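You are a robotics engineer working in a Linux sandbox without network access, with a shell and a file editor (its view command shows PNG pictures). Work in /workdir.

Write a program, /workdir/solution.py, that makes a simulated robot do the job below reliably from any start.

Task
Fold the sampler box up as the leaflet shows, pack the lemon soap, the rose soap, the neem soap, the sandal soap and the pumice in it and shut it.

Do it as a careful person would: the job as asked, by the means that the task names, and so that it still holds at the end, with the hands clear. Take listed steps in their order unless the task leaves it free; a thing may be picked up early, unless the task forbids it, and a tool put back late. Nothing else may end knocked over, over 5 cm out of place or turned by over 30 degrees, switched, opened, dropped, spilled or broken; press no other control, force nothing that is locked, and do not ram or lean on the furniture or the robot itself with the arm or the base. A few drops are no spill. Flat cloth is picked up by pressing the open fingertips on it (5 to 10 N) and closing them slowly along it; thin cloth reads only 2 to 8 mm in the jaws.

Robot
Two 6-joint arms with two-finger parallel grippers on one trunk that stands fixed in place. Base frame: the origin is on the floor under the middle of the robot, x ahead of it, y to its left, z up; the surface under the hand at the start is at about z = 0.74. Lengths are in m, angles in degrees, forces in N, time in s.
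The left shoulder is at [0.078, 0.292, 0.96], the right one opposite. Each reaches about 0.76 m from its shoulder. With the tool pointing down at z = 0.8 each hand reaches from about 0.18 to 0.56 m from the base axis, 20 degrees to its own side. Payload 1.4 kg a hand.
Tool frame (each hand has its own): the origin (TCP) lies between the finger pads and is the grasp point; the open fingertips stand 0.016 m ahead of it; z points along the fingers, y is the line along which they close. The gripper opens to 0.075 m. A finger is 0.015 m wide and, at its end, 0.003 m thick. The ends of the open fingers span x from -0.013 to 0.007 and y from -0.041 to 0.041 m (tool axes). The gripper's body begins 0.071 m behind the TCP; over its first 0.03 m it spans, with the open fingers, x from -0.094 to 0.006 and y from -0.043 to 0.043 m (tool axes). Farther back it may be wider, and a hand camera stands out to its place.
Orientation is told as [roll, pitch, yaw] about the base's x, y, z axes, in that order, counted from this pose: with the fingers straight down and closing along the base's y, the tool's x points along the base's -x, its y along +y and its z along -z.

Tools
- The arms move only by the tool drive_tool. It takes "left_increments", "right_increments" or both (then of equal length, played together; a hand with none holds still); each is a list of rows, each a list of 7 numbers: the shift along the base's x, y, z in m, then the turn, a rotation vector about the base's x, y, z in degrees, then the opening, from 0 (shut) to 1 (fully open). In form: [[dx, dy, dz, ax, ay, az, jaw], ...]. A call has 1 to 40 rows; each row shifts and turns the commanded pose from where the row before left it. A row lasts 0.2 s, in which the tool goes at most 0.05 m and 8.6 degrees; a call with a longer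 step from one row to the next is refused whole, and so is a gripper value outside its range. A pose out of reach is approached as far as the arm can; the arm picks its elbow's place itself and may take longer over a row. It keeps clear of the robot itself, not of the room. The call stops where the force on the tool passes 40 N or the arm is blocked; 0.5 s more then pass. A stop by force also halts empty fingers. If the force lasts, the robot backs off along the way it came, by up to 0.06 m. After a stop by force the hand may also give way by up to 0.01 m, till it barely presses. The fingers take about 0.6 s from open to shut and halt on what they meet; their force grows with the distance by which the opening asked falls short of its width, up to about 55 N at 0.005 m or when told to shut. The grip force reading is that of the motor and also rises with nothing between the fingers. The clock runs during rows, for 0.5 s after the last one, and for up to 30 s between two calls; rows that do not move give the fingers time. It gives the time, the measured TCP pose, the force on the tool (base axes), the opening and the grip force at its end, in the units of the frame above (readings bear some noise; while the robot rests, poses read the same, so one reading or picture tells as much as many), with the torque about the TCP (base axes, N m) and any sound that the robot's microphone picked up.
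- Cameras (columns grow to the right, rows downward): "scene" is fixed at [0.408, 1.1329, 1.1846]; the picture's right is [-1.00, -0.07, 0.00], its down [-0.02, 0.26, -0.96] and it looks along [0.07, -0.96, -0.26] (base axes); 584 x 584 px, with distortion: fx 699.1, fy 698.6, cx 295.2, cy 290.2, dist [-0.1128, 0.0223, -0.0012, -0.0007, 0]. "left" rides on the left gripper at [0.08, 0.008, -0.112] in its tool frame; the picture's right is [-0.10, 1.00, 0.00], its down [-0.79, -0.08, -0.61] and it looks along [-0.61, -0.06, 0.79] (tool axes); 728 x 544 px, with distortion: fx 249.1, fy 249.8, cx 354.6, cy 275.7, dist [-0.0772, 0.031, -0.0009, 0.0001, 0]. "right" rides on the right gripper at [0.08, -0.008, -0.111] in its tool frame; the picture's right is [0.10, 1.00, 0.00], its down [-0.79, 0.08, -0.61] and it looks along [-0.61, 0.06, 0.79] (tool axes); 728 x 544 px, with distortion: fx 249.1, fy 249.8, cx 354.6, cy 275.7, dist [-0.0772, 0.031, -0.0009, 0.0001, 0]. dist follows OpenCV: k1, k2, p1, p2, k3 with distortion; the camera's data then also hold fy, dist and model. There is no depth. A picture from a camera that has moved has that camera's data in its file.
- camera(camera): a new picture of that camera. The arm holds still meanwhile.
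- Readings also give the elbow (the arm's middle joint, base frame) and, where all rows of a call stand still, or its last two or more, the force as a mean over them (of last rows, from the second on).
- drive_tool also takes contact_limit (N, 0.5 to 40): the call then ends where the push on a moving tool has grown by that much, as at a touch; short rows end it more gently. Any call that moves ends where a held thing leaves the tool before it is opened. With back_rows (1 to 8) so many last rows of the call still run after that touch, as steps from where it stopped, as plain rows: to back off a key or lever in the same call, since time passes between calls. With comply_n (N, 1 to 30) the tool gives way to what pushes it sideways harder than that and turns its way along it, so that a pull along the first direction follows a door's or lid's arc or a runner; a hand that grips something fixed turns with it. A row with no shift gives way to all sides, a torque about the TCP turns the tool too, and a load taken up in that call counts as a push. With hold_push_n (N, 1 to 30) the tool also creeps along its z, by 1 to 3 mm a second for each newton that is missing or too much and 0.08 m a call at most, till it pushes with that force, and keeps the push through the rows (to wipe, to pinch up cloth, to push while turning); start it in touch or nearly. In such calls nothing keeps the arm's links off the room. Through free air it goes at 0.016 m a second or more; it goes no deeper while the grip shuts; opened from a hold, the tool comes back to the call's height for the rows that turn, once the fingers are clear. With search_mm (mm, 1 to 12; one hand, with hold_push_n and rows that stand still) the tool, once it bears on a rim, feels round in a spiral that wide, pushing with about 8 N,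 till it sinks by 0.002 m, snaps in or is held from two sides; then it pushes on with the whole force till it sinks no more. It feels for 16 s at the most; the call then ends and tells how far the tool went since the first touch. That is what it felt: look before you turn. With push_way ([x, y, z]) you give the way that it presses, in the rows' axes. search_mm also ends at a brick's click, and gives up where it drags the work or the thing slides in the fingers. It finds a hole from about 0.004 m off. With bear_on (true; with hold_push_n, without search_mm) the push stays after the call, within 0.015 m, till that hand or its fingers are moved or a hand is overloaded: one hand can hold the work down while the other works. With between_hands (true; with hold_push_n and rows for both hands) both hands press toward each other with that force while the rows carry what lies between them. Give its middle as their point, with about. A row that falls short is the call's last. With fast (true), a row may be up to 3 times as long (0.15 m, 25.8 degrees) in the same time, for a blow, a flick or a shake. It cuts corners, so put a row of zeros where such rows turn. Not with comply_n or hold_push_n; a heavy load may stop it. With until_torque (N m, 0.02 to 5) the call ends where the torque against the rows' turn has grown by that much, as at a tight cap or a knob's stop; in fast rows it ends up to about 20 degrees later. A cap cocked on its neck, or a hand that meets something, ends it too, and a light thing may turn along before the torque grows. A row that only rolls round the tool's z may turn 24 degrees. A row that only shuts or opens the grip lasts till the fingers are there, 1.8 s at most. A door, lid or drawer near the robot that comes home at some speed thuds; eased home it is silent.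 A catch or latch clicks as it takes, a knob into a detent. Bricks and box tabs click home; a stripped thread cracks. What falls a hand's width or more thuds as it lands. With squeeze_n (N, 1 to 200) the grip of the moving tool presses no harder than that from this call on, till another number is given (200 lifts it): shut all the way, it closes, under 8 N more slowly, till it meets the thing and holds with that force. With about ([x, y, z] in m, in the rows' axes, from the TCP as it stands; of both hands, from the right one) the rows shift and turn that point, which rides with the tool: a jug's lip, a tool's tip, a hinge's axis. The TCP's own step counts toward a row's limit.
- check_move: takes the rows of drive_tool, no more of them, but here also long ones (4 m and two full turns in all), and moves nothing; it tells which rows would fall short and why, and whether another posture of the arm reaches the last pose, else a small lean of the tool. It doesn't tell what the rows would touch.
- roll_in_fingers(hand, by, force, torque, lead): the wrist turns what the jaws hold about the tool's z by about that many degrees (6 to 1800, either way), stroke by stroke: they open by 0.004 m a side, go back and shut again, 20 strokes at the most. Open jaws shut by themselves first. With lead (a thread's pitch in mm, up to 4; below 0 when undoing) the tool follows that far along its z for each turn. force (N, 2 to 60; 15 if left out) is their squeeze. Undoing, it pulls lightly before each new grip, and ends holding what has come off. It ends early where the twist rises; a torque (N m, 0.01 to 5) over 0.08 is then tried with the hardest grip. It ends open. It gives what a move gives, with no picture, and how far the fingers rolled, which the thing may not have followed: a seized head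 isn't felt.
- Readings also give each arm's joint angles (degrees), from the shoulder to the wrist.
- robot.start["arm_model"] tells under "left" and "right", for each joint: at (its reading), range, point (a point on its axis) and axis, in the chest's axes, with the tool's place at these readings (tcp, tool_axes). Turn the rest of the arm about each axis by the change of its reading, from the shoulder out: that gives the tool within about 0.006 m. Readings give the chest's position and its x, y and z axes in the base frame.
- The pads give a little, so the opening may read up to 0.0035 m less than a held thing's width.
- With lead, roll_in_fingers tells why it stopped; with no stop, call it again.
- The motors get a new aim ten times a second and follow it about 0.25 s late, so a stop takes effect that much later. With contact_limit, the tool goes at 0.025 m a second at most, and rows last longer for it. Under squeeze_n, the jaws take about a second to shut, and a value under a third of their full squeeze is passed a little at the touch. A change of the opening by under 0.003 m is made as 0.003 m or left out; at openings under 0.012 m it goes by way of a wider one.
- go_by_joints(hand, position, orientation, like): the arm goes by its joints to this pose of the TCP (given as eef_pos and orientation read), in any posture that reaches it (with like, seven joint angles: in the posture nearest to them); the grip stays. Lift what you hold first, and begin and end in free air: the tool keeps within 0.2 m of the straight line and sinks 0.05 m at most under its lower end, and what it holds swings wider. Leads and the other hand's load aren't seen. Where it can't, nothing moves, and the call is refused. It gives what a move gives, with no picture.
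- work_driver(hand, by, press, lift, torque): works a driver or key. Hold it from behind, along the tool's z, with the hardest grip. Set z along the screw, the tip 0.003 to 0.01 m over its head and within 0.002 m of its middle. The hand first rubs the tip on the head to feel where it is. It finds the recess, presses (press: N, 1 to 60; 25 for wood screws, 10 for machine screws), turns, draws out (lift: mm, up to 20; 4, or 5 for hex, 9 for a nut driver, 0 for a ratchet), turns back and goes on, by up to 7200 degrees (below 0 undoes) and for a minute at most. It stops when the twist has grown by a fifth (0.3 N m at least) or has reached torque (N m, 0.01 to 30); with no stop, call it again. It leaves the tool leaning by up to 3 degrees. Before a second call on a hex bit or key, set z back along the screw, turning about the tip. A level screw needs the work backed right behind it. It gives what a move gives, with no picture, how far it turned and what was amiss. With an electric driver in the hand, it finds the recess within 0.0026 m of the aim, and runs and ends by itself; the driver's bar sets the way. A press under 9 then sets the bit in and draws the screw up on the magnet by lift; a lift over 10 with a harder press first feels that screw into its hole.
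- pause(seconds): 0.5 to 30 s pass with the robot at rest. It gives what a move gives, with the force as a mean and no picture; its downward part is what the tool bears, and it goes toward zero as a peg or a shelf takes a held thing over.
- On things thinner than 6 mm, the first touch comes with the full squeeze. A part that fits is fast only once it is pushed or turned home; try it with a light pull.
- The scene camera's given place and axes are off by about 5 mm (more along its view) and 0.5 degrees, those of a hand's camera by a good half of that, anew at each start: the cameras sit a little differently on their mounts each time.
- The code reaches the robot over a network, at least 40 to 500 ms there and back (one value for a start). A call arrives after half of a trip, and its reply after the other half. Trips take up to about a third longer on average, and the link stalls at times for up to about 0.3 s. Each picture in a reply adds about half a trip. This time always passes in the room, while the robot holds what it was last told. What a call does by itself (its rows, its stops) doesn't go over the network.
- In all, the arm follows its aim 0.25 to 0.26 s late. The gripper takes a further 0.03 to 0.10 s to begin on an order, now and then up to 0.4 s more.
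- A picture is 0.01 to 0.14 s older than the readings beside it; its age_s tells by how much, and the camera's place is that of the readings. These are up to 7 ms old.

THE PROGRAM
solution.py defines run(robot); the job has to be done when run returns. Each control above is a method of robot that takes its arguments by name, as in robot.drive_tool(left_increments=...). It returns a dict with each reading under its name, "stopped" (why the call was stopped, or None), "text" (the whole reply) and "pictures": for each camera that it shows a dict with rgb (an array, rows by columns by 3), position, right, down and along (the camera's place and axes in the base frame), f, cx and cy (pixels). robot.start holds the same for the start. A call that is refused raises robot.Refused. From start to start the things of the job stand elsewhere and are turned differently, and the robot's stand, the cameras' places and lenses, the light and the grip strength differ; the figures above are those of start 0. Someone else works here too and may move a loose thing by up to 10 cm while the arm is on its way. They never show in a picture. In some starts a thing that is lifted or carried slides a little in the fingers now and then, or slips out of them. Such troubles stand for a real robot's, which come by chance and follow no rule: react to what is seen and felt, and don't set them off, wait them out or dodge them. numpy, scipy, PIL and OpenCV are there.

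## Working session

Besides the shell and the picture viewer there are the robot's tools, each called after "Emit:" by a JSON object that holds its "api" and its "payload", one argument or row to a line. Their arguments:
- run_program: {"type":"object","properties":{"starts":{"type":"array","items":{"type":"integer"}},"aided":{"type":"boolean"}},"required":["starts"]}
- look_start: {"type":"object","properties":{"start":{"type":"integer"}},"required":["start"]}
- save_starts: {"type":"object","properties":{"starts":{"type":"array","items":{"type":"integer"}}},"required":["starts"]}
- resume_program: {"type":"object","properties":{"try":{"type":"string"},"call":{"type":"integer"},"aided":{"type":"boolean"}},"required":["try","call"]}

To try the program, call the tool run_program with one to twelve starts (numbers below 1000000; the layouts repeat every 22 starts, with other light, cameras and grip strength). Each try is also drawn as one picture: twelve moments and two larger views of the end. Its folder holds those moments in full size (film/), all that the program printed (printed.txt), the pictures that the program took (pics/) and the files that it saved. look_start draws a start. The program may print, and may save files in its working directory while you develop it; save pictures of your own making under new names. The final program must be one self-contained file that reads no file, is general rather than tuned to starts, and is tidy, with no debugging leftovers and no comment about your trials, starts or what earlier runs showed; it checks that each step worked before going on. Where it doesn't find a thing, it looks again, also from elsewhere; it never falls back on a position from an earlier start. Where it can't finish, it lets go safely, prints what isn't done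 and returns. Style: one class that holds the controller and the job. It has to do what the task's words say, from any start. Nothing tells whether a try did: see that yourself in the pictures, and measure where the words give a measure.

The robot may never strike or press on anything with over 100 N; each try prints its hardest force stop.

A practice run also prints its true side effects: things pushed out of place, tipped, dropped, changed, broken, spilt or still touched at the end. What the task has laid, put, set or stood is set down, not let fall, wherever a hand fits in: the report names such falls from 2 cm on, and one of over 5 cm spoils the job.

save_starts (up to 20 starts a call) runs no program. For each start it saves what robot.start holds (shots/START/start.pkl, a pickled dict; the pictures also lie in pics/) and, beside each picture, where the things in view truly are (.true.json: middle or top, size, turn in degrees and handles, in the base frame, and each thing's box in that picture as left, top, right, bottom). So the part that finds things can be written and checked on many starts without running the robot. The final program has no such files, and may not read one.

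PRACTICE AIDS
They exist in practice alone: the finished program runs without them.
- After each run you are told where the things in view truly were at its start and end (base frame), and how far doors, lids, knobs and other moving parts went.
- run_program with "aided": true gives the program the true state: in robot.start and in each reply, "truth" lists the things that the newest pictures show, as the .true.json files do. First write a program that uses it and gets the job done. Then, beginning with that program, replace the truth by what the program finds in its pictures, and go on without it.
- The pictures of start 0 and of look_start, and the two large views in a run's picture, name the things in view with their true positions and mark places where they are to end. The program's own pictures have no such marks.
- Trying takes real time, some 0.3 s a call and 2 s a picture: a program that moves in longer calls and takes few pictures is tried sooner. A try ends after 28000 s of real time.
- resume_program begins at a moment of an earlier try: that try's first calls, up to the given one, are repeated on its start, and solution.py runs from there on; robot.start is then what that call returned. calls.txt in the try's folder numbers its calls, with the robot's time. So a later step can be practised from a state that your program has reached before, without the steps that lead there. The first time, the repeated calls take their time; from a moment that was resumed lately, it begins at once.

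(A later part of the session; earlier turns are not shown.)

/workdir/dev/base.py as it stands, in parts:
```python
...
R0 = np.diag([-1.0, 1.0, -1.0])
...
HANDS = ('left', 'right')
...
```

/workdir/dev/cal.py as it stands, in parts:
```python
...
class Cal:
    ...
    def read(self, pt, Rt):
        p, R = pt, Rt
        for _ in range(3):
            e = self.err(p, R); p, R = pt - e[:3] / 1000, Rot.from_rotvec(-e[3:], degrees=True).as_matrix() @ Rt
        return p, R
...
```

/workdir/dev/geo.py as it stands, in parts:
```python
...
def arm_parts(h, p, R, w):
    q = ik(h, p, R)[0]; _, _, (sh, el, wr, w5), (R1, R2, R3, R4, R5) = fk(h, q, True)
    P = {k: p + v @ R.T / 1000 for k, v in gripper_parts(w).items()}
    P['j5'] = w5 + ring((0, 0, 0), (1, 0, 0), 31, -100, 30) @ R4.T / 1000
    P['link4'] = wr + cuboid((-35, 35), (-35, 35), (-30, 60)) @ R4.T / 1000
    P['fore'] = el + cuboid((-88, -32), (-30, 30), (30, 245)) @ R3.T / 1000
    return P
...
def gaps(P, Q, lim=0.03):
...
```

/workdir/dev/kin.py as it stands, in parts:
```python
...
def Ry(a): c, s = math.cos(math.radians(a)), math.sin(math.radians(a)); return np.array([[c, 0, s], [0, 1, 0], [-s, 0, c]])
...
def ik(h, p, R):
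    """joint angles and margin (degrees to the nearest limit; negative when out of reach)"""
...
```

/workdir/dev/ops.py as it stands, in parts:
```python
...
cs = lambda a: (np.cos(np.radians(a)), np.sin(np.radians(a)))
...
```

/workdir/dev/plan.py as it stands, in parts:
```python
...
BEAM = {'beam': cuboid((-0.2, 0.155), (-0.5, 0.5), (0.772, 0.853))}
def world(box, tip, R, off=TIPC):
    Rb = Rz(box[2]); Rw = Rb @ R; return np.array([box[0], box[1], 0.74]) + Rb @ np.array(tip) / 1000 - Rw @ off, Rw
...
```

```bash
cd /workdir && cat dev/ops.py dev/e20.py dev/e19.py dev/mk.sh
```

```text
NAME = {1: 'left', -1: 'right'}
cs = lambda a: (np.cos(np.radians(a)), np.sin(np.radians(a)))
def side_ori(s, tilt=30, lean=0): return Ry(lean) @ ori(-90 * s, tilt, 90 * s)
def finger_pts(side, w):
    zs = np.arange(16, -57, -2.); Z = [f[0] for f in FINGER][::-1]; a, b, t = [np.interp(zs, Z, [f[i] for f in FINGER][::-1]) for i in (1, 2, 3)]
    return np.vstack([np.c_[x, side * (w / 2 + y), zs - 16] for x in (a, b) for y in (0 * t, t)])
TIP0 = np.array([0, 0, 0.016])
class Ops(Exp):
    def ang(self, n): return self.truth[n]['now']
    def hold(self, s, u, v, tilt=30, f=20):
        g = NAME[s]; R = side_ori(s, tilt); off = np.array([0.004, 0, 0.016]); self.frame()
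        self.home(g, [u, v, 85], R, 0); self.mv({g: [([u, v, 20], R, 0, off), ([u, v, 3], R, 0, off)]}, False)
        self.H = lambda fu=0, fv=0, fz=f: ([u, v, 2], R, 0, off, [fu, fv, -fz])
        self.mv({g: [self.H(0, -s * 2)]}, step=0.006); self.frame()
    def unhold(self, s):
        p, R, j, off, f = self.H(); self.mv({NAME[s]: [([p[0], p[1], 3], R, 0, off), ([p[0], p[1], 85], R, 0, off)]}, False)
    def park(self, s, z=130): self.home(NAME[s], [0, s * 200, z], side_ori(s, 20))
    def wall(self, s):
        h, g = NAME[s], NAME[-s]; H = self.H; off = np.array([-0.002, -s * 0.0025, 0.016]); N = 11
        W = lambda d, z, R, fi=0, fz=0: ([0, s * d, z], R, 0, off, [0, -s * fi, fz])
        def E(a, R, fi, fz, r=49, dz=0):
            c, n = cs(a); return W(81.5 + r * c + 1.5 * n, 1.5 + r * n - 1.5 * c + dz, R, fi, fz)
        T = lambda t: ori(0, t, 90 * s)
        self.home(h, [0, s * 137, 70], T(0), 0); self.mv({h: [W(136, 20, T(0)), W(136, 5, T(0))]}, False); self.mv({h: [W(134, -1, T(0))]}, False, step=0.004)
        self.mv({h: [W(130.5, 0, T(0), 3, -2), W(130.5, 0, T(0), N, -3)], g: [H(), H(0, s * N * 0.8)]}, False, step=0.004)
        self.mv({h: [E(a, T(-t), N, z) for a, t, z in [(8, 3, 2), (15, 6, 2), (22, 9, 1), (28, 12, 0)]]}, step=0.003)
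        self.mv({h: [W(138, 16, T(0)), W(138, 1.5, T(10))], g: [H()]}, step=0.01)
        self.mv({h: [E(7, T(10), 3, 0, dz=-5)] + [E(a, T(10), 8, 1, dz=-5) for a in (10, 20, 30, 40)], g: [H(), H(0, s * 6)]}, False, step=0.004)
        self.mv({h: [E(50, T(10), 6, 0, dz=-5), E(60, T(10), 5, 0, dz=-6), E(75, T(10), 4, 0, dz=-8), E(85, T(15), 4, 0, dz=-11)] + [E(a, T(20), 4 * cs(a)[1], 4 * cs(a)[0], 38) for a in (100, 112, 124, 136)], g: [H(0, s * 3)]}, step=0.006)
        self.mv({h: [E(a, T(20), 8 * cs(a)[1], 8 * cs(a)[0], 38) for a in (144, 152, 161)]}, step=0.003)
        self.pause(8)
        self.mv({h: [E(a, T(20), 0, 0, 38) for a in (140, 120, 100, 80, 60)] + [W(110, 70, T(10))], g: [H()]}, step=0.015)
    def ear(self, s, e, top=152):
        h, g = NAME[s], NAME[-s]; self.frame(); near = e < 0
        def W(b, w, z, r, tilt=0, twist=0, f=1.5, lean=0):
            c, n = cs(b); d, nn = np.array([e * c, -s * n, 0]), np.array([e * n, s * c, 0]); R = ori(s * twist * near, tilt, 90 * s)
            P = finger_pts(-s, w) @ R.T; z0 = z - P[0, 2]; P = P[P[:, 2] + z0 < 50]
            k = np.exp(-(P @ nn - (P @ nn).min()) / 1.0); sup = k @ P / k.sum()
            p = np.array([e * 61, s * (81.5 + lean), 0]) + r * d + 1.5 * nn - sup
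            return ([p[0], p[1], z0], R, w / 75, TIP0, list(-f * nn))
        b0 = min(0, self.ang(f"{h} {'front' if e < 0 else 'back'} ear")); a = W(b0 - 20, 0, 14, 45, 25, 50, 0, 1)
        self.home(h, [a[0][0], a[0][1] + s * 10, 70], a[1], 0); self.mv({h: [a]}, False)
        self.mv({h: [W(b0, 0, 14, 45, 25, 50, 0.5), W(0, 0, 14, 45, 25, 50, 1), W(15, 0, 14, 45, 25, 50, 1.5), W(30, 0, 14, 45, 25, 50, 1.5), W(45, 0, 20, 42, 20, 50)]}, step=0.006)
        wid = lambda b, r=40: r * cs(b)[1] + 3
        self.mv({h: [W(60, 20, 30, 40, 10, 35), W(75, 52, 33, 40, 0, 15, 2), W(90, 58, 33, 40, f=2.5), W(105, 56, 33, 40, f=2.5), W(118, 48, 33, 40, f=2.5)]}, step=0.008)
        def Q(u, w, f=0): return ([e * u, s * (82 - w / 2), 33], R0, w / 75, TIP0, [-e * f, 0, 0])
        edge = 17 if near else 5
        self.mv({h: [Q(61 + edge - 26, wid(130), 3), Q(61 + edge - 30, wid(140), 3)]}, step=0.005)
        u = e * self.tip(h, TIP0)[0]; d = 61 + edge - u; w = 4 + d * np.tan(np.radians(180 - top)); print('   d', round(d, 1), 'w', round(w, 1))
        self.mv({h: [Q(61 + edge - 30, w, 3)]}, step=0.005); self.pause(6)
        self.mv({h: [Q(61 + edge - 28, 28), Q(61 + edge - 20, 38), Q(61 + edge - 14, 50)]}, False, step=0.012); p, R = self.cmd[h]; self.drive({h: [(p + [0, 0, 0.045], R, None)]}, quiet=True); print(self.angles())
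    def pinch(self, s, u=-20, r=22, pitch=0, a=None):
        """take side wall s between the fingers; returns a waypoint maker"""
        g = NAME[s]; self.frame(); a = self.ang(NAME[s] + ' side') if a is None else a; c, n = cs(a)
        R = Rx(-s * (90 - a)) @ Ry(pitch) @ R0; P = lambda r: np.array([u, s * (81.5 + r * c), 1.5 + r * n])
        self.home(g, P(85), R, 0.45); self.mv({g: [(P(r), R, 0.45, TIPC)]}, False); self.mv({g: [(P(r), R, 0, TIPC)]})
        def G(tip=0, cu=0, f=(0, 0, 0), jaw=0, d=(0, 0, 0), r=r):
            T = Ry(tip); c0 = np.array([cu, 0, 1.5]); return (c0 + T @ (P(r) - c0) + d, T @ R, jaw, TIPC, list(f))
        self.G = G; self.H = lambda fu=0, fv=0, fz=15: G(f=(fu, fv, -fz))
    def front(self, s, a0, v=42, tilt=23):
        h, g = NAME[s], NAME[-s]; self.frame()
        d = lambda t: np.array([-cs(t)[0], cs(t)[1]]); n = lambda t: np.array([-cs(t)[1], -cs(t)[0]])
        def P(a, b, c, r): return np.array([-64.5, 1.5]) + 49.1 * d(a) + 6.6 * d(a + b) + r * d(a + b + c) + 1.5 * n(a + b + c)
        def W(p, w, f=(0, 0), lean=0): return ([p[0], s * v, p[1]], side_ori(s, tilt, lean), w / 75, np.array([0.003, s * w / 2000, 0.016]), [f[0], 0, f[1]])
        A = lambda a, f=2.5: W(P(a, 0, 0, 45.8) + [-4.7, -13], 0, -f * n(a), -max(0, min(10, (a - 30) / 2)))
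        a = A(a0 - 8, 0); self.home(h, [a[0][0] - 8, s * v, 130], a[1], 0); self.mv({h: [a]}, False)
        self.mv({h: [A(a) for a in np.linspace(a0, 60, 4)]}, step=0.006)
        self.mv({h: [A(a) for a in (70, 80)] + [W(P(90, 0, 0, 33) + [-2.5, 0], 0, (3, 0), -20)]}, step=0.006)
        B = lambda b, c, w, lean=0, r=33, f=4: W(P(90, b, c, r) + [-2.5 * (b + c < 85), 0], w, -f * n(90 + b + c), lean)
        self.mv({h: [B(15, 5, 0, -20), B(30, 10, 0, -20), B(45, 15, 10, -15), B(55, 20, 25, -5), B(65, 25, 32)]}, step=0.005)
        self.mv({h: [W([-26, 52], 32, (0, -15))]}, step=0.004)
        wid = lambda b, c: P(90, b, c, 33)[0] + 66 + 2
        self.mv({h: [W([-26, 55], 42, (0, -4), 5)] + [B(b, c, wid(b, c), f=5) for b, c in ((80, 30), (85, 40))]}, step=0.004)
        self.mv({h: [B(b, c, wid(b, c), f=0) for b, c in ((85, 55), (90, 65), (90, 75))]}, step=0.004)
        off = np.array([0.003, 0, 0.016]); R = side_ori(s, tilt)
        self.mv({h: [([-61.2, s * v, 20], R, 0, off)]}, squeeze_n=30); print(self.r[h + '_gripper_width'], self.r['text'].split('\n')[-1])
        self.mv({h: [([-61.2, s * v, 20], R, 0.4, off), ([-61.2, s * v, 90], R, 0.4, off)]}, squeeze_n=200); self.cam(h)
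    def nudge(self, s, u=-25, tilt=30):
        h = NAME[s]; self.frame(); R = side_ori(s, tilt); off = np.array([-0.008, 0, 0.016]); W = lambda v, z, f=0: ([u, s * v, z], R, 0, off, [0, -s * f, 0])
        self.home(h, [u, s * 105, 80], R, 0); self.mv({h: [W(102, 38), W(85, 38), W(80, 38, 2)]}, step=0.008); self.mv({h: [W(102, 38), W(102, 90)]})
    def sounds(self): return [l for l in self.r['text'].split('\n') if not l.startswith(('left', 'right', 'chest', 'clock'))]
    def seat(self, s, v=35, tilt=20):
        h = NAME[s]; self.frame(); R = side_ori(s, tilt); off = np.array([0.003, 0, 0.016]); W = lambda z, f=0: ([-59.5, s * v, z], R, 0, off, [0, 0, -f])
        self.mv({h: [W(75), W(58)]}, False); self.mv({h: [W(52, 18)]}, step=0.003); print(self.sounds()); self.mv({h: [W(90)]})
    def letgo(self, s, up=0.06):
        g = NAME[s]; p, R = self.pose(g); self.drive({g: [(p, R, 0.45), (p, R, 0.45), (p + [0, 0, up], R, 0.45)]}, quiet=True)
    def under(self, s, a, R, r=122, v=100, edge=117.3, f=1.5, gap=0, c0=(64.5, 1.5)):
        """closed finger against the underside of a panel at angle a"""
        c, n = cs(a); d, nn = np.array([c, 0, n]), np.array([-n, 0, c]); P = np.vstack([finger_pts(1, 0), finger_pts(-1, 0)]) @ R.T
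        P = P[v + s * P[:, 1] < edge]; k = np.exp((P @ nn - (P @ nn).max()) / 0.7); sup = k @ P / k.sum()
        p = np.array([c0[0], 0, c0[1]]) + r * d - (1.5 + gap) * nn - sup
        return ([p[0], s * v, p[2]], R, 0, TIP0, list(f * nn))
    def back(self, s):
        h, g = NAME[s], NAME[-s]; G = self.G; T = lambda p, t=50: Ry(p) @ ori(0, t, 90 * s)
        self.mv({g: [G(-a, -66, (0, 0, -2)) for a in (6, 12, 17)]}, step=0.01)
        w = self.under(s, 22, T(-15), f=0); self.home(h, [w[0][0], s * 165, 110], w[1], 0); self.mv({h: [([w[0][0], s * 150, w[0][2]], *w[1:]), w]})
        self.mv({g: [G(-10, -66, (0, 0, -3)), G(-5, -66, (0, 0, -4)), G(f=(0, 0, -12))]}, step=0.01)
        self.mv({h: [self.under(s, a, T(-15)) for a in (30, 40, 50, 60)]}, step=0.012)
        self.mv({h: [self.under(s, a, T(-10)) for a in (70, 80, 90, 98)]}, step=0.012); self.pause(4)
        w = self.under(s, 45, T(-15), f=0)
        self.mv({h: [self.under(s, a, T(-10), f=0) for a in (80, 60)] + [w, ([w[0][0], s * 150, w[0][2] + 30], *w[1:])]}, step=0.02)
    def lidframe(self):
        a, b = self.ang('back wall'), self.ang('back wall') + self.ang('lid'); return np.array([64.5 + 49.2 * cs(a)[0], 0, 1.5 + 49.2 * cs(a)[1]]), Ry(-b)
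    def wing(self, s, top=110, at=75):
        h = NAME[s]; self.frame(); o, L = self.lidframe()
        def W(gam, w, out=0, r=4):
            Rl = Rx(-s * (90 - gam)) @ R0; c, n = cs(gam); d, nn = np.array([0, s * c, n]), np.array([0, -s * n, c])
            return (o + L @ (np.array([at, s * 77, 0]) + (r + out) * d + 1.5 * nn), L @ Rl, w / 75, np.array([-0.002, -s * w / 2000, 0.016]))
        a = W(50, 50, 55); self.home(h, a[0], a[1], a[2]); self.mv({h: [a, W(50, 50)]}); self.cam('scene')
        self.mv({h: [W(50, 30), W(55, 15), W(60, 0)]}, step=0.004)
        self.mv({h: [W(g, 0) for g in np.linspace(70, top, 5)]}, turn=4); self.pause(5); self.cam('scene')
        self.mv({h: [W(90, 0), W(80, 30), W(80, 40, 60)]})
def run(robot):
    D = Ops(robot, (32, 103)); D.letgo(1); D.park(1); D.seat(-1); D.park(-1)
    D.pinch(1, u=-10, r=18, pitch=-5, a=85); D.mv({'left': [D.G(d=(-45, 0, 1))]}, step=0.01); D.frame()
    D.back(-1); D.cam('scene'); D.cam('right'); print(D.truth['lid'], D.truth['lid flap'])
    D.wing(-1)
def run(robot):
    D = Ops(robot, (31, 97)); h = 'right'; s = -1; v = 42; off = np.array([0.003, 0, 0.016]); R = side_ori(s, 23)
    def say(): print('    w', D.r[h + '_gripper_width'], 'grip', D.r[h + '_grip_force'], [l for l in D.r['text'].split('\n') if 'sound' in l or 'click' in l or 'hear' in l])
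    D.mv({h: [([-54, s * v, 20], R, 0.42, off), ([-54, s * v, 11], R, 0.42, off)]}, step=0.004); say()
    for f in (15, 30, 200):
        D.mv({h: [([-58, s * v, 11], R, 0, off)]}, squeeze_n=f); say()
    D.pause(1); say()
    D.mv({h: [([-61.2, s * v, 11], R, 0.4, off), ([-61.2, s * v, 90], R, 0.4, off)]}); say(); D.cam(h)
cd /workdir; cat dev/base.py dev/kin.py dev/flat.py dev/tips.py dev/cal.py dev/geo.py dev/ops.py dev/$1.py > solution.py
```

```bash
cd /workdir && cat runs/033_start20/log.txt && ls runs/033_start20 runs/033_start20/film && cat dev/flat.py dev/tips.py dev/sheet.py dev/env.py dev/plan.py && ls start0/pics v
```

```text
#107 r -60,-35,52 at -63.5,-37.4,51.6 F-1,-1,24   B[408, -84, 741] -91 t0 BW=3 FW=90 IW=108 LBE=88 LFE=90 LS=91 RBE=90 RS=90 WT=70
[]
#108 r -60,-35,90 at -60.7,-34.6,87.9 F1,1,0   B[405, -85, 742] -91 t0 BW=2 FW=90 IW=108 LBE=88 LFE=90 LS=90 RBE=90 RS=90 WT=70
#112 l -10,83,19 at -9.2,82.0,20.3 F-1,1,1   B[404, -84, 747] -91 t4 BW=2 FW=90 IW=108 LBE=88 LFE=90 LS=89 RBE=90 RS=90 WT=70
#113 l -55,83,20 at -55.5,83.2,21.1 F1,-1,-0   B[358, -82, 745] -91 t3 FW=90 IW=108 LBE=88 LFE=90 LS=88 RBE=90 RS=90 WT=70
#114 l -18,83,35 at -19.2,83.3,35.1 F1,-1,2   B[352, -80, 764] -92 t17 BW=-1 FW=90 IW=108 LBE=88 LFE=90 LS=88 RBE=90 RS=90 WT=70
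#116 r 190,-100,22 at 188.2,-102.0,20.7 F3,0,-0   B[351, -80, 764] -92 t17 BW=-1 FW=90 IW=107 LBE=88 LFE=90 LS=88 WT=70
#117 l -10,83,19 at -13.4,85.6,18.2 F-3,1,11   B[353, -79, 751] -91 t6 BW=6 FW=90 IW=107 LBE=88 LFE=90 LS=92 L=4 RLW=1 WT=70
#118 r 139,-100,83 at 144.7,-102.9,80.8 F4,-4,-0   B[352, -79, 751] -92 t6 FW=90 IW=107 LBE=88 LFE=90 LS=92 L=11 RBE=90 RLW=8 WT=70
#119 r 56,-100,109 at 51.3,-101.1,105.5 F1,0,-0   B[352, -79, 745] -92 t3 BW=7 FW=90 IW=107 LBE=88 LFE=90 LS=88 RBE=90 RS=90 WT=70
#120 pause 4 B[352, -79, 745] -92 t3 BW=7 FW=90 IW=106 LBE=88 LFE=90 LS=88 RBE=90 RS=90 WT=70
#121 r 164,-150,93 at 162.0,-149.6,91.6 F-3,1,-2   B[352, -79, 745] -91 t3 BW=7 FW=90 IW=106 LBE=88 LFE=90 LS=88 RBE=90 WT=70
runs/033_start20:
c122_scene.jpg
c123_right.jpg
calls.txt
film
film.png
log.pkl
log.txt
pics
printed.txt
solution.py
states.pkl

runs/033_start20/film:
00_246s.png
01_246s.png
02_262s.png
03_262s.png
04_280s.png
05_280s.png
06_295s.png
07_295s.png
08_295s.png
09_295s.png
10_295s.png
11_295s.png
from scipy.optimize import least_squares
# half outline (mm), front to back, v>0
HALF = np.array([[-166,0],[-166,28],[-169,29],[-169,62],[-166,63],[-166,76.5],[-120.2,79.3],[-113.6,79.3],[-113.6,83],[-62,83],[-62,85.5],[-119.5,85.5],[-119.5,119],[-100,129],[-61,129],[-61,130.5],[61,130.5],[61,128],[97.5,128],[117,118],[117,85.5],[62,85.5],[62,82],[114,82],[114,77],[119,77],[122,87],[129,96],[139,104],[151,111],[164,117.3],[210,117.3],[225,77],[232.9,77],[232.9,71.5],[273,60],[273,0]],float)
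def outline(H): return np.vstack([H[1:-1], (H[1:-1]*[1,-1])[::-1]])/1000
def chroma(rgb):
    f=cv2.GaussianBlur(rgb.astype(np.float32),(0,0),0.6)
    return (f[...,0]-f[...,2])/(f.sum(2)+30), f.mean(2)
def campose(pic,x):
    q=dict(pic); R=Rot.from_rotvec(x[3:]).as_matrix()
    for k in ('right','down','along'): q[k]=R@np.array(pic[k])
    q['position']=np.array(pic['position'])+x[:3]; return q
def samples(H,step=0.003):
    O=outline(H); out=[]
    for i in range(len(O)):
        a,b=O[i],O[(i+1)%len(O)]; L=np.linalg.norm(b-a)
        if L<0.008: continue
        t=(b-a)/L; n=np.array([-t[1],t[0]])
        for s in np.linspace(0.002,L-0.002,max(2,int(L/step))):
            p=a+t*s
            if 0.080<abs(p[1])<0.0865 and abs(p[0])<0.1165 and abs(t[0])>0.9: continue
            out.append([*p,*t,*n,i])
    return np.array(out)
def measure(pic,C,I,S,Rb,pb,rng):
    P=np.c_[S[:,:2],np.zeros(len(S))]@Rb.T+pb; T=np.c_[S[:,2:4],np.zeros(len(S))]@Rb.T; N=np.c_[S[:,4:6],np.zeros(len(S))]@Rb.T
    face=((pic['position']-P)*N).sum(1)>0
    P[:,2]=np.where(face,0.740,0.743)
    d=P-pic['position']; ok=(d@pic['along'])/np.linalg.norm(d,axis=1)>0.45
    uv=proj(pic,P); t=proj(pic,P+T*1e-4)-uv; t/=np.linalg.norm(t,axis=1)[:,None]; n=np.c_[-t[:,1],t[:,0]]
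    n*=np.sign(((proj(pic,P+N*1e-4)-uv)*n).sum(1))[:,None]
    s=np.arange(-rng-3,rng+3.01,0.5); X=(uv[:,None]+s[None,:,None]*n[:,None]).astype(np.float32)
    c=cv2.remap(C,X[...,0],X[...,1],cv2.INTER_LINEAR,borderValue=np.nan); i=cv2.remap(I,X[...,0],X[...,1],cv2.INTER_LINEAR,borderValue=np.nan)
    g=c[:,:-4]-c[:,4:]; g=np.nan_to_num(g); g[:,:4]=0; g[:,-4:]=0; k=g.argmax(1); r=np.arange(len(S))
    w=np.clip(g-0.5*g.max(1)[:,None],0,None)*(abs(np.arange(g.shape[1])[None]-k[:,None])<=4); off=(w*s[2:-2]).sum(1)/(w.sum(1)+1e-9)
    ok&=(g[r,k]>0.04)&(i[r,np.clip(k+8,0,len(s)-1)]>60)&np.isfinite(c).all(1)
    return P[ok],n[ok],(uv+off[:,None]*n)[ok],ok,face
def fitcam(pic,rgb,H,Rb,pb,x=None):
    C,I=chroma(rgb); S=samples(H); x=np.zeros(6) if x is None else x
    for rng in (30,20,12,7,4,3):
        P,n,m,ok,face=measure(campose(pic,x),C,I,S,Rb,pb,rng)
        f=lambda x: np.r_[((proj(campose(pic,x),P)-m)*n).sum(1),x[:3]/0.02,x[3:]/0.1]
        res=least_squares(f,x,loss='cauchy',f_scale=max(0.5,rng/8),x_scale=[1e-3]*3+[5e-3]*3); x=res.x
    return x,res.fun[:-6],S[ok],face[ok],P,n,m
def find_tips(pic, rgb, p, R, w):
    """pixel places of the two near fingertip corners"""
    g = cv2.GaussianBlur(rgb.astype(np.float32).mean(2), (0, 0), 0.5); out = []
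    for s in (1, -1):
        c = proj(pic, p + R @ [0.004, s * (w / 2 + 0.001), 0.016])[0]; x0, y0 = int(c[0]) - 22, int(c[1]) - 20
        sub = cv2.resize(g[y0:y0 + 50, x0:x0 + 44], None, fx=4, fy=4, interpolation=cv2.INTER_CUBIC)
        lo = np.percentile(sub[-30:], 10); hi = np.median(sub[:30])
        m = (sub < lo + 0.5 * (min(hi, np.percentile(sub[:120], 40)) - lo)).astype(np.uint8)
        n, lab = cv2.connectedComponents(m); k = np.bincount(lab[-1][m[-1] > 0], minlength=1).argmax()
        ys, xs = np.nonzero(lab == k); top = ys.min()
        if k == 0 or top < 8 or hi - lo < 30 or np.ptp(xs[ys < top + 12]) > 34: return None
        out.append([x0 + (xs[ys < top + 8].mean() + 0.5) / 4 - 0.5, y0 + (top + 0.0) / 4 - 0.5])
    return np.array(out)
def tip_place(pic, uv, R, w):
    d = pixray(pic, uv); t = np.linalg.lstsq(np.c_[d[0], -d[1]], R[:, 1] * (w + 0.0035), rcond=None)[0]
    return np.array(pic['position']) + (d[0] * t[0] + d[1] * t[1]) / 2
import sys,glob,cv2,numpy as np
d=sorted(glob.glob('/workdir/runs/*'))[-1] if sys.argv[1]=='last' else glob.glob(f'/workdir/runs/{sys.argv[1]}_*')[0]
fs=sorted(glob.glob(d+'/c*.jpg'))
if len(sys.argv)>2: fs=[f for f in fs if int(f.split('/c')[-1][:3]) in map(int,sys.argv[2:])]
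ims=[]
for f in fs:
    im=cv2.imread(f)
    if 'scene' in f: im=im[110:546]
    else: im=cv2.rotate(im,cv2.ROTATE_180)
    im=cv2.resize(im,(480,360),interpolation=cv2.INTER_AREA); cv2.putText(im,f.split('/')[-1][1:-4],(4,16),0,0.55,(0,255,255),1); ims.append(im)
c=3 if len(ims)>4 else 2
while len(ims)%c: ims.append(ims[0]*0)
cv2.imwrite('/workdir/v/a.png',np.vstack([np.hstack(ims[i:i+c]) for i in range(0,len(ims),c)]))
import sys, glob
for f in ('base','kin','flat','tips','cal','geo'): exec(open(f'/workdir/dev/{f}.py').read())
def rundir(n): return sorted(glob.glob('/workdir/runs/*'))[-1] if n == 'last' else glob.glob(f'/workdir/runs/{int(n):03d}_*')[0]
def cal20():
    C = {h: Cal(h) for h in HANDS}
    for h, d in pickle.load(open('/workdir/runs/008_start20/cal.pkl', 'rb')).items(): C[h].__dict__ = d
    return C
exec(open('/workdir/dev/env.py').read()); exec(open('/workdir/dev/ops.py').read())
BEAM = {'beam': cuboid((-0.2, 0.155), (-0.5, 0.5), (0.772, 0.853))}
def world(box, tip, R, off=TIPC):
    Rb = Rz(box[2]); Rw = Rb @ R; return np.array([box[0], box[1], 0.74]) + Rb @ np.array(tip) / 1000 - Rw @ off, Rw
def check(box, L=None, Rr=None):
    out = []; P = {}
    for h, w in (('left', L), ('right', Rr)):
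        if w is None: continue
        p, R = world(box, w[0], w[1], *w[3:4]); q, m = ik(h, p, R); P[h] = arm_parts(h, p, R, (w[2] or 0) * 75); g = gaps(P[h], BEAM, 0.06)
        out.append(f"{h[0]} m{m:.0f} beam{g[0][0] if g else 60:.0f} low{min(v[:, 2].min() for k, v in P[h].items() if 'finger' not in k) * 1000 - 740:.0f}")
    if len(P) == 2: g = gaps(P['left'], P['right'], 0.08); out.append(f'gap {g[0][0]:.0f} {g[0][1]}/{g[0][2]}' if g else 'gap 80')
    return ' '.join(out)
start0/pics:
000_left.json
000_left.png
000_right.json
000_right.png
000_scene.json
000_scene.png

v:
a.png
b.png
leaf.png
sc1.png
sc2.png
```

View /workdir/start0/pics/000_scene.png

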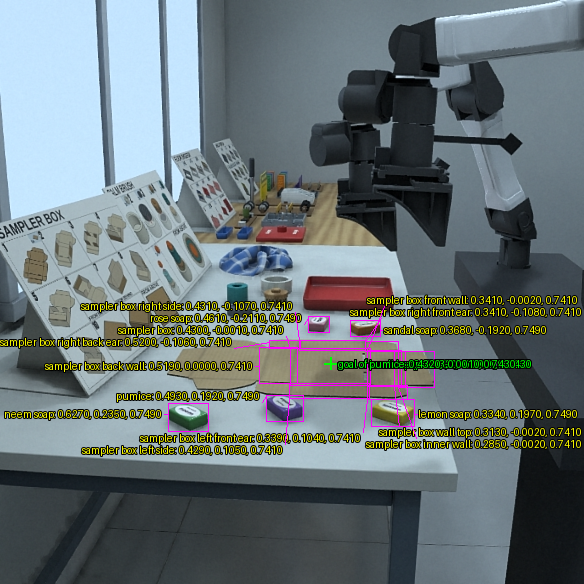

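View /workdir/v/leaf.png

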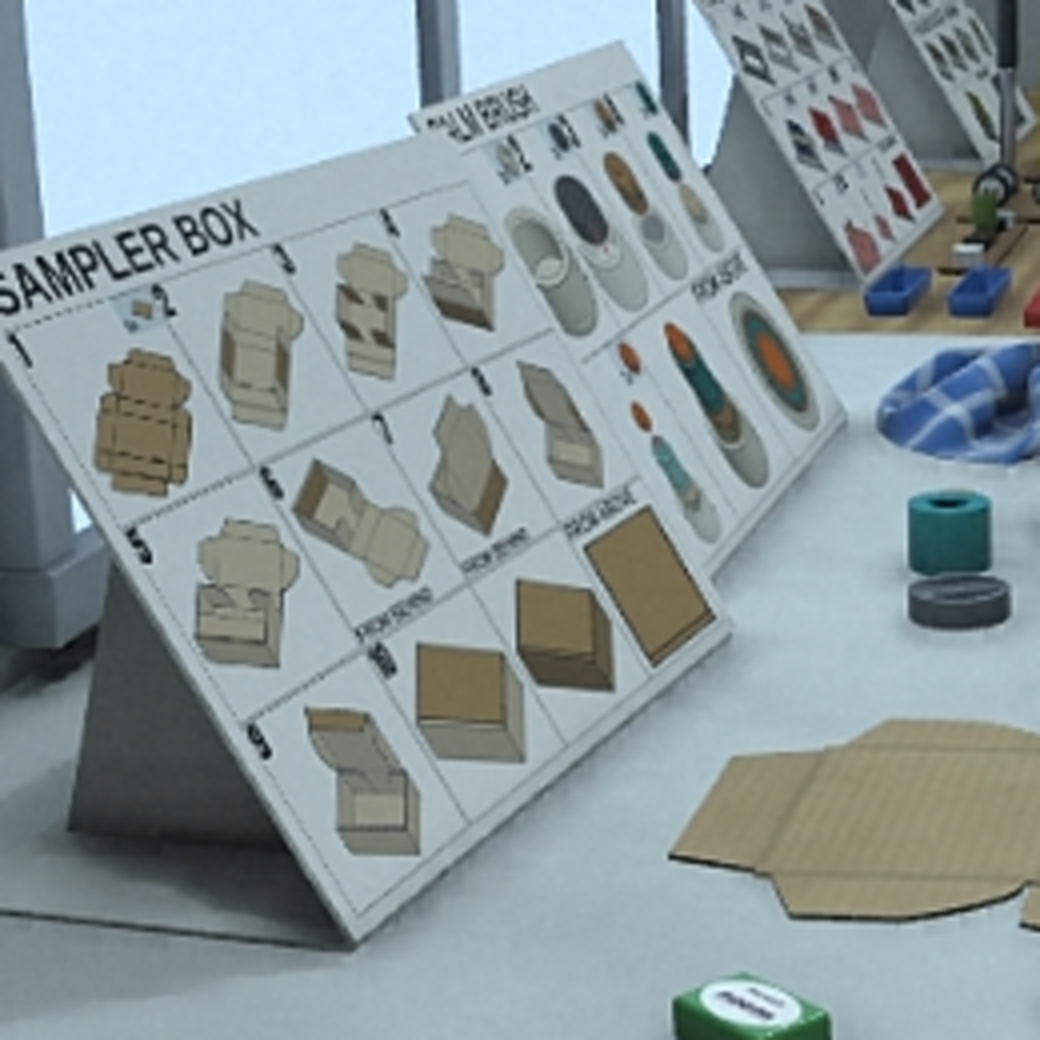

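View /workdir/runs/033_start20/film.png

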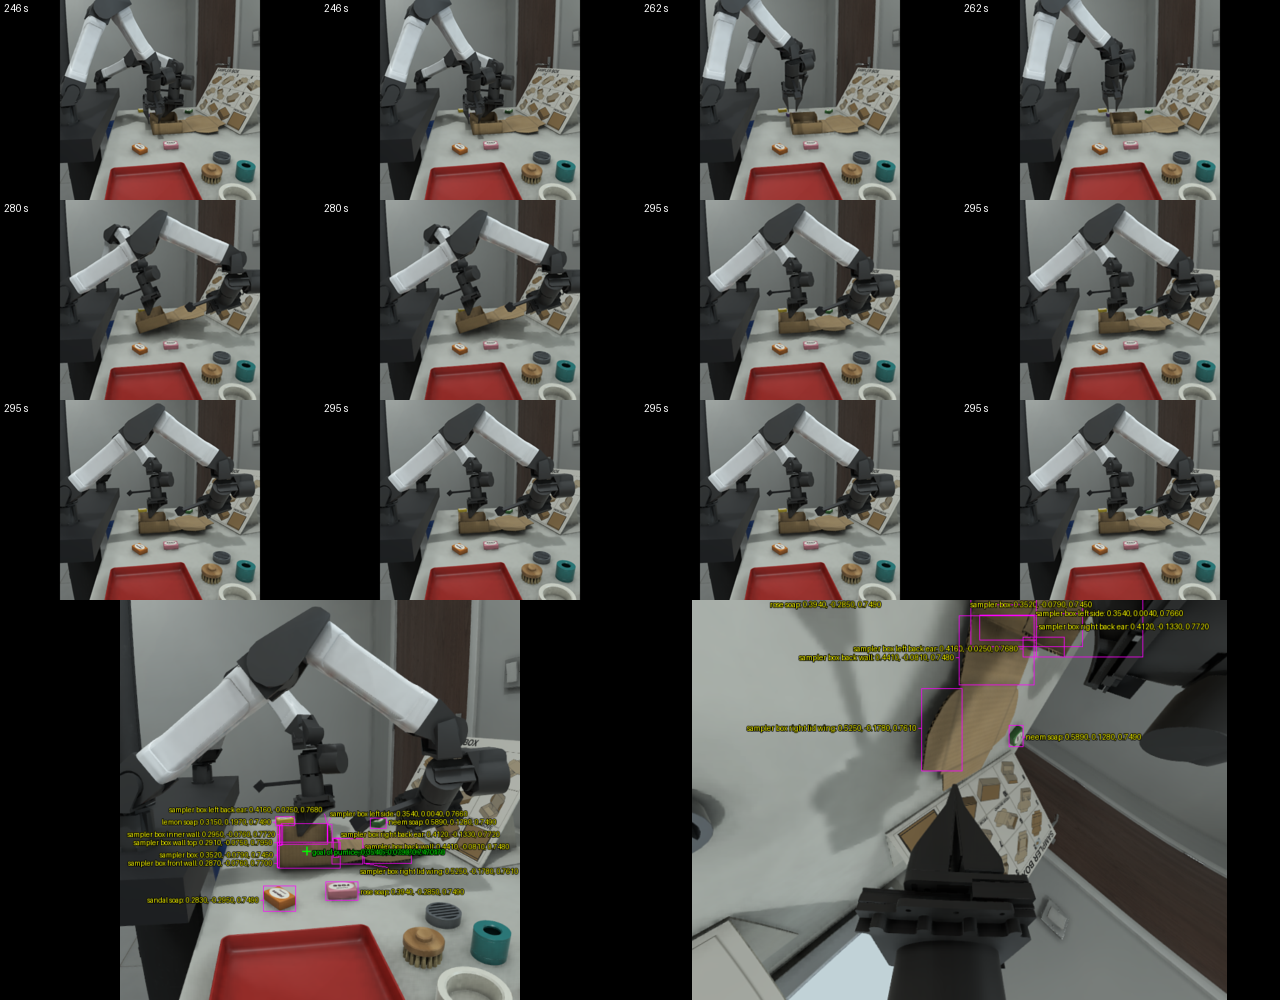

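```bash
cd /workdir && cat > /tmp/p1.py <<'E'
exec(open('/workdir/dev/plan.py').read())
LAY=[(430,-1,1),(415,-55,12),(464,-68,174),(401,-44,0),(455,81,-8),(314,-45,5),(381,-91,-15),(395,-22,-13),(450,46,25),(461,59,-5),(379,16,-13),(367,-115,-175),(403,-18,-12),(439,144,5),(453,-155,-10),(322,-90,8),(447,-135,13),(432,33,-17),(294,-65,-16),(396,35,-14),(349,-86,-1),(466,-124,-31)]
def ok(h,box,tip,R):
    p,Rw=world(box,tip,R); q,m=ik(h,p,Rw)
    if m<6: return False
    P=arm_parts(h,p,Rw,3); g=gaps(P,BEAM,0.02)
    return not g and min(v[:,2].min() for k,v in P.items() if 'finger' not in k)>0.755
def rng(h,box,s,u=25,r=22):
    best=(0,0)
    for p0 in (-50,-45,-40,-30,-20):
        a=0
        while a<=100:
            T=Ry(a); c0=np.array([64.5,0,1.5])
            if not ok(h,box,c0+T@(np.array([u,s*81.5,r])-c0),T@Ry(p0)@R0): break
            a+=5
        best=max(best,(a-5,p0))
    return best
for i,(x,y,hd) in enumerate(LAY):
    if abs(hd)>90: continue
    out=[]
    for x0 in (0.29,0.32,0.35):
        d=(x0-x/1000)/np.cos(np.radians(hd)); box=(x0,y/1000+d*np.sin(np.radians(hd)),hd)
        out.append(' '.join(f"{h[0]}{s:+d}:{rng(h,box,s)[0]:3d}" for h in HANDS for s in (1,-1)))
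    print(i,' | '.join(out))
E
time python3 /tmp/p1.py
```

```text
0 l+1:  0 l-1:  0 r+1:  0 r-1:  0 | l+1: 50 l-1: 30 r+1: 30 r-1: 50 | l+1: 65 l-1: 40 r+1: 40 r-1: 65
1 l+1:  0 l-1:  5 r+1:  0 r-1: 45 | l+1: 45 l-1: 25 r+1: 35 r-1: 65 | l+1: 65 l-1: 20 r+1: 55 r-1: 65
3 l+1:  0 l-1:  0 r+1:  0 r-1:  0 | l+1: 45 l-1: 20 r+1: 40 r-1: 50 | l+1: 60 l-1: 30 r+1: 50 r-1: 65
4 l+1: 50 l-1:  0 r+1:  0 r-1:  0 | l+1: 65 l-1: 35 r+1: 10 r-1: 40 | l+1: 65 l-1: 55 r+1: 10 r-1: 60
5 l+1:  0 l-1: 15 r+1:  0 r-1: 45 | l+1: 40 l-1: 30 r+1: 30 r-1: 60 | l+1: 65 l-1: 30 r+1: 50 r-1: 65
6 l+1: 35 l-1:  0 r+1: 45 r-1:  0 | l+1: 55 l-1:  5 r+1: 65 r-1: 55 | l+1: 45 l-1: 20 r+1: 60 r-1: 70
7 l+1: 40 l-1:  0 r+1: 30 r-1:  0 | l+1: 60 l-1: 20 r+1: 50 r-1: 50 | l+1: 55 l-1: 40 r+1: 45 r-1: 70
8 l+1:  0 l-1: 55 r+1:  0 r-1: 65 | l+1:  0 l-1: 50 r+1:  0 r-1: 60 | l+1: 60 l-1: 45 r+1: 25 r-1: 55
9 l+1: 45 l-1:  0 r+1:  5 r-1:  0 | l+1: 60 l-1: 35 r+1: 20 r-1: 40 | l+1: 65 l-1: 55 r+1: 25 r-1: 60
10 l+1: 40 l-1:  0 r+1: 20 r-1:  0 | l+1: 65 l-1: 25 r+1: 40 r-1: 50 | l+1: 60 l-1: 45 r+1: 35 r-1: 70
12 l+1: 40 l-1:  0 r+1: 30 r-1:  0 | l+1: 60 l-1: 20 r+1: 50 r-1: 50 | l+1: 60 l-1: 40 r+1: 45 r-1: 70
13 l+1:  0 l-1: 45 r+1:  0 r-1: 30 | l+1: 50 l-1: 55 r+1:  0 r-1: 40 | l+1: 70 l-1: 60 r+1:  5 r-1: 45
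14 l+1: 30 l-1:  0 r+1: 45 r-1:  0 | l+1: 45 l-1:  0 r+1: 65 r-1: 50 | l+1: 40 l-1: 10 r+1: 60 r-1: 70
15 l+1:  0 l-1:  0 r+1:  0 r-1: 45 | l+1: 40 l-1: 15 r+1: 35 r-1: 65 | l+1: 60 l-1: 15 r+1: 55 r-1: 65
16 l+1:  0 l-1:  0 r+1:  0 r-1: 50 | l+1: 35 l-1:  0 r+1: 40 r-1: 70 | l+1: 50 l-1:  0 r+1: 65 r-1: 65
17 l+1: 50 l-1:  0 r+1: 15 r-1:  0 | l+1: 65 l-1: 30 r+1: 25 r-1: 50 | l+1: 60 l-1: 45 r+1: 20 r-1: 60
18 l+1: 35 l-1:  0 r+1: 45 r-1:  0 | l+1: 55 l-1:  5 r+1: 65 r-1: 55 | l+1: 45 l-1: 20 r+1: 60 r-1: 65
19 l+1: 45 l-1:  0 r+1: 15 r-1:  0 | l+1: 65 l-1: 30 r+1: 30 r-1: 45 | l+1: 60 l-1: 45 r+1: 25 r-1: 65
20 l+1:  0 l-1:  0 r+1:  0 r-1:  0 | l+1: 40 l-1:  5 r+1: 45 r-1: 55 | l+1: 55 l-1: 20 r+1: 55 r-1: 70
21 l+1: 60 l-1:  0 r+1: 75 r-1:  0 | l+1: 50 l-1:  0 r+1: 65 r-1:  0 | l+1: 45 l-1: 20 r+1: 60 r-1: 70
real	0m5.595s
user	0m4.412s
sys	0m0.228s
```

```bash
cd /workdir && cat > /tmp/p2.py <<'E'
exec(open('/workdir/dev/plan.py').read())
def ok(h,box,tip,R,w=3):
    p,Rw=world(box,tip,R); q,m=ik(h,p,Rw)
    if m<6: return False
    P=arm_parts(h,p,Rw,w); g=gaps(P,BEAM,0.02)
    return not g and min(v[:,2].min() for k,v in P.items() if 'finger' not in k)>0.76
def frame(z,y):
    return np.c_[np.cross(y,z),y,z]
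def wingpose(s,lam,gam,al,flip,s0=65,r=8):
    sh=np.array([cs(lam)[0],0,cs(lam)[1]]); n=np.array([-cs(lam)[1],0,cs(lam)[0]]); v=np.array([0,s,0.])
    d=cs(gam)[0]*v+cs(gam)[1]*n; nn=-cs(gam)[1]*v+cs(gam)[0]*n
    z=-(cs(al)[0]*sh+cs(al)[1]*d)
    R=frame(z,nn)
    if (R[:,0]@(cs(al)[1]*sh-cs(al)[0]*d))*flip>0: R=frame(z,-nn)   # flip=+1: bulky side toward +s
    return np.array([64.5,0,1.5])+(49.2+s0)*sh+77*v+r*d,R
def span(f):
    g=[a for a in range(0,171,10) if f(a)]
    if 90 not in g: return '   -   '
    a=b=90
    while a-10 in g: a-=10
    while b+10 in g: b+=10
    return f'{a:3d}-{b:3d}'
for lam in (38,54):
  for box,cases in (((0.30,0,0),[('right',-1),('left',-1)]),((0.30,-0.1,0),[('right',-1),('left',1)]),((0.33,0,90),[('left',1),('left',-1),('right',1),('right',-1)])):
    print(lam,box)
    for h,s in cases:
        for flip in (1,-1):
            print('  ',h,s,flip,' | '.join(span(lambda g: ok(h,box,*wingpose(s,lam,g,al,flip))) for al in (30,45,60,75,90)))
E
time python3 /tmp/p2.py
```

```text
38 (0.3, 0, 0)
   right -1 1    -    |    -    |  10-110 |  10-120 |  20-130
   right -1 -1    -    |    -    |    -    |    -    |    -   
   left -1 1    -    |    -    |    -    |  90-170 |  80-160
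   left -1 -1    -    |    -    |    -    |    -    |    -   
38 (0.3, -0.1, 0)
   right -1 1    -    |  40-100 |  20-120 |  20-130 |  20-140
   right -1 -1    -    |    -    |    -    |    -    |    -   
   left 1 1    -    |    -    |  10- 90 |  10-100 |  20-110
   left 1 -1    -    |    -    |    -    |    -    |    -   
38 (0.33, 0, 90)
   left 1 1  50-100 |    -    |    -    |    -    |    -   
   left 1 -1  60-170 |  60-170 |  80-140 |  80-120 |  80-100
   left -1 1  70-170 |  80-170 |  90-170 |    -    |    -   
   left -1 -1  40-150 |  60-160 |  80-160 |  90-150 |    -   
   right 1 1    -    |    -    |  60-100 |  70-120 |  70-130
   right 1 -1    -    |    -    |    -    |    -    |    -   
   right -1 1    -    |    -    |    -    |    -    |  80-160
   right -1 -1    -    |    -    |    -    |    -    |    -   
54 (0.3, 0, 0)
   right -1 1  30-100 |  10-120 |   0-120 |   0-130 |  20-130
   right -1 -1    -    |    -    |    -    |    -    |    -   
   left -1 1    -    |    -    |  90-170 |  80-170 |  70-160
   left -1 -1    -    |    -    |    -    |    -    |    -   
54 (0.3, -0.1, 0)
   right -1 1  30-120 |  20-130 |  10-140 |  10-140 |  20-140
   right -1 -1    -    |    -    |    -    |    -    |    -   
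   left 1 1    -    |  10- 90 |   0-110 |   0-110 |  20-120
   left 1 -1    -    |    -    |    -    |    -    |    -   
54 (0.33, 0, 90)
   left 1 1    -    |    -    |    -    |    -    |    -   
   left 1 -1  40-170 |  60-170 |  80-120 |  80- 90 |    -   
   left -1 1  90-170 |    -    |    -    |    -    |    -   
   left -1 -1  50-150 |  80-150 |  90-160 |    -    |    -   
   right 1 1    -    |  30-110 |  50-120 |  70-130 |  70-130
   right 1 -1    -    |    -    |    -    |    -    |    -   
   right -1 1    -    |    -    |  90-170 |  80-170 |  70-160
   right -1 -1    -    |    -    |    -    |    -    |    -   
real	0m1.499s
user	0m1.563s
sys	0m0.089s
```

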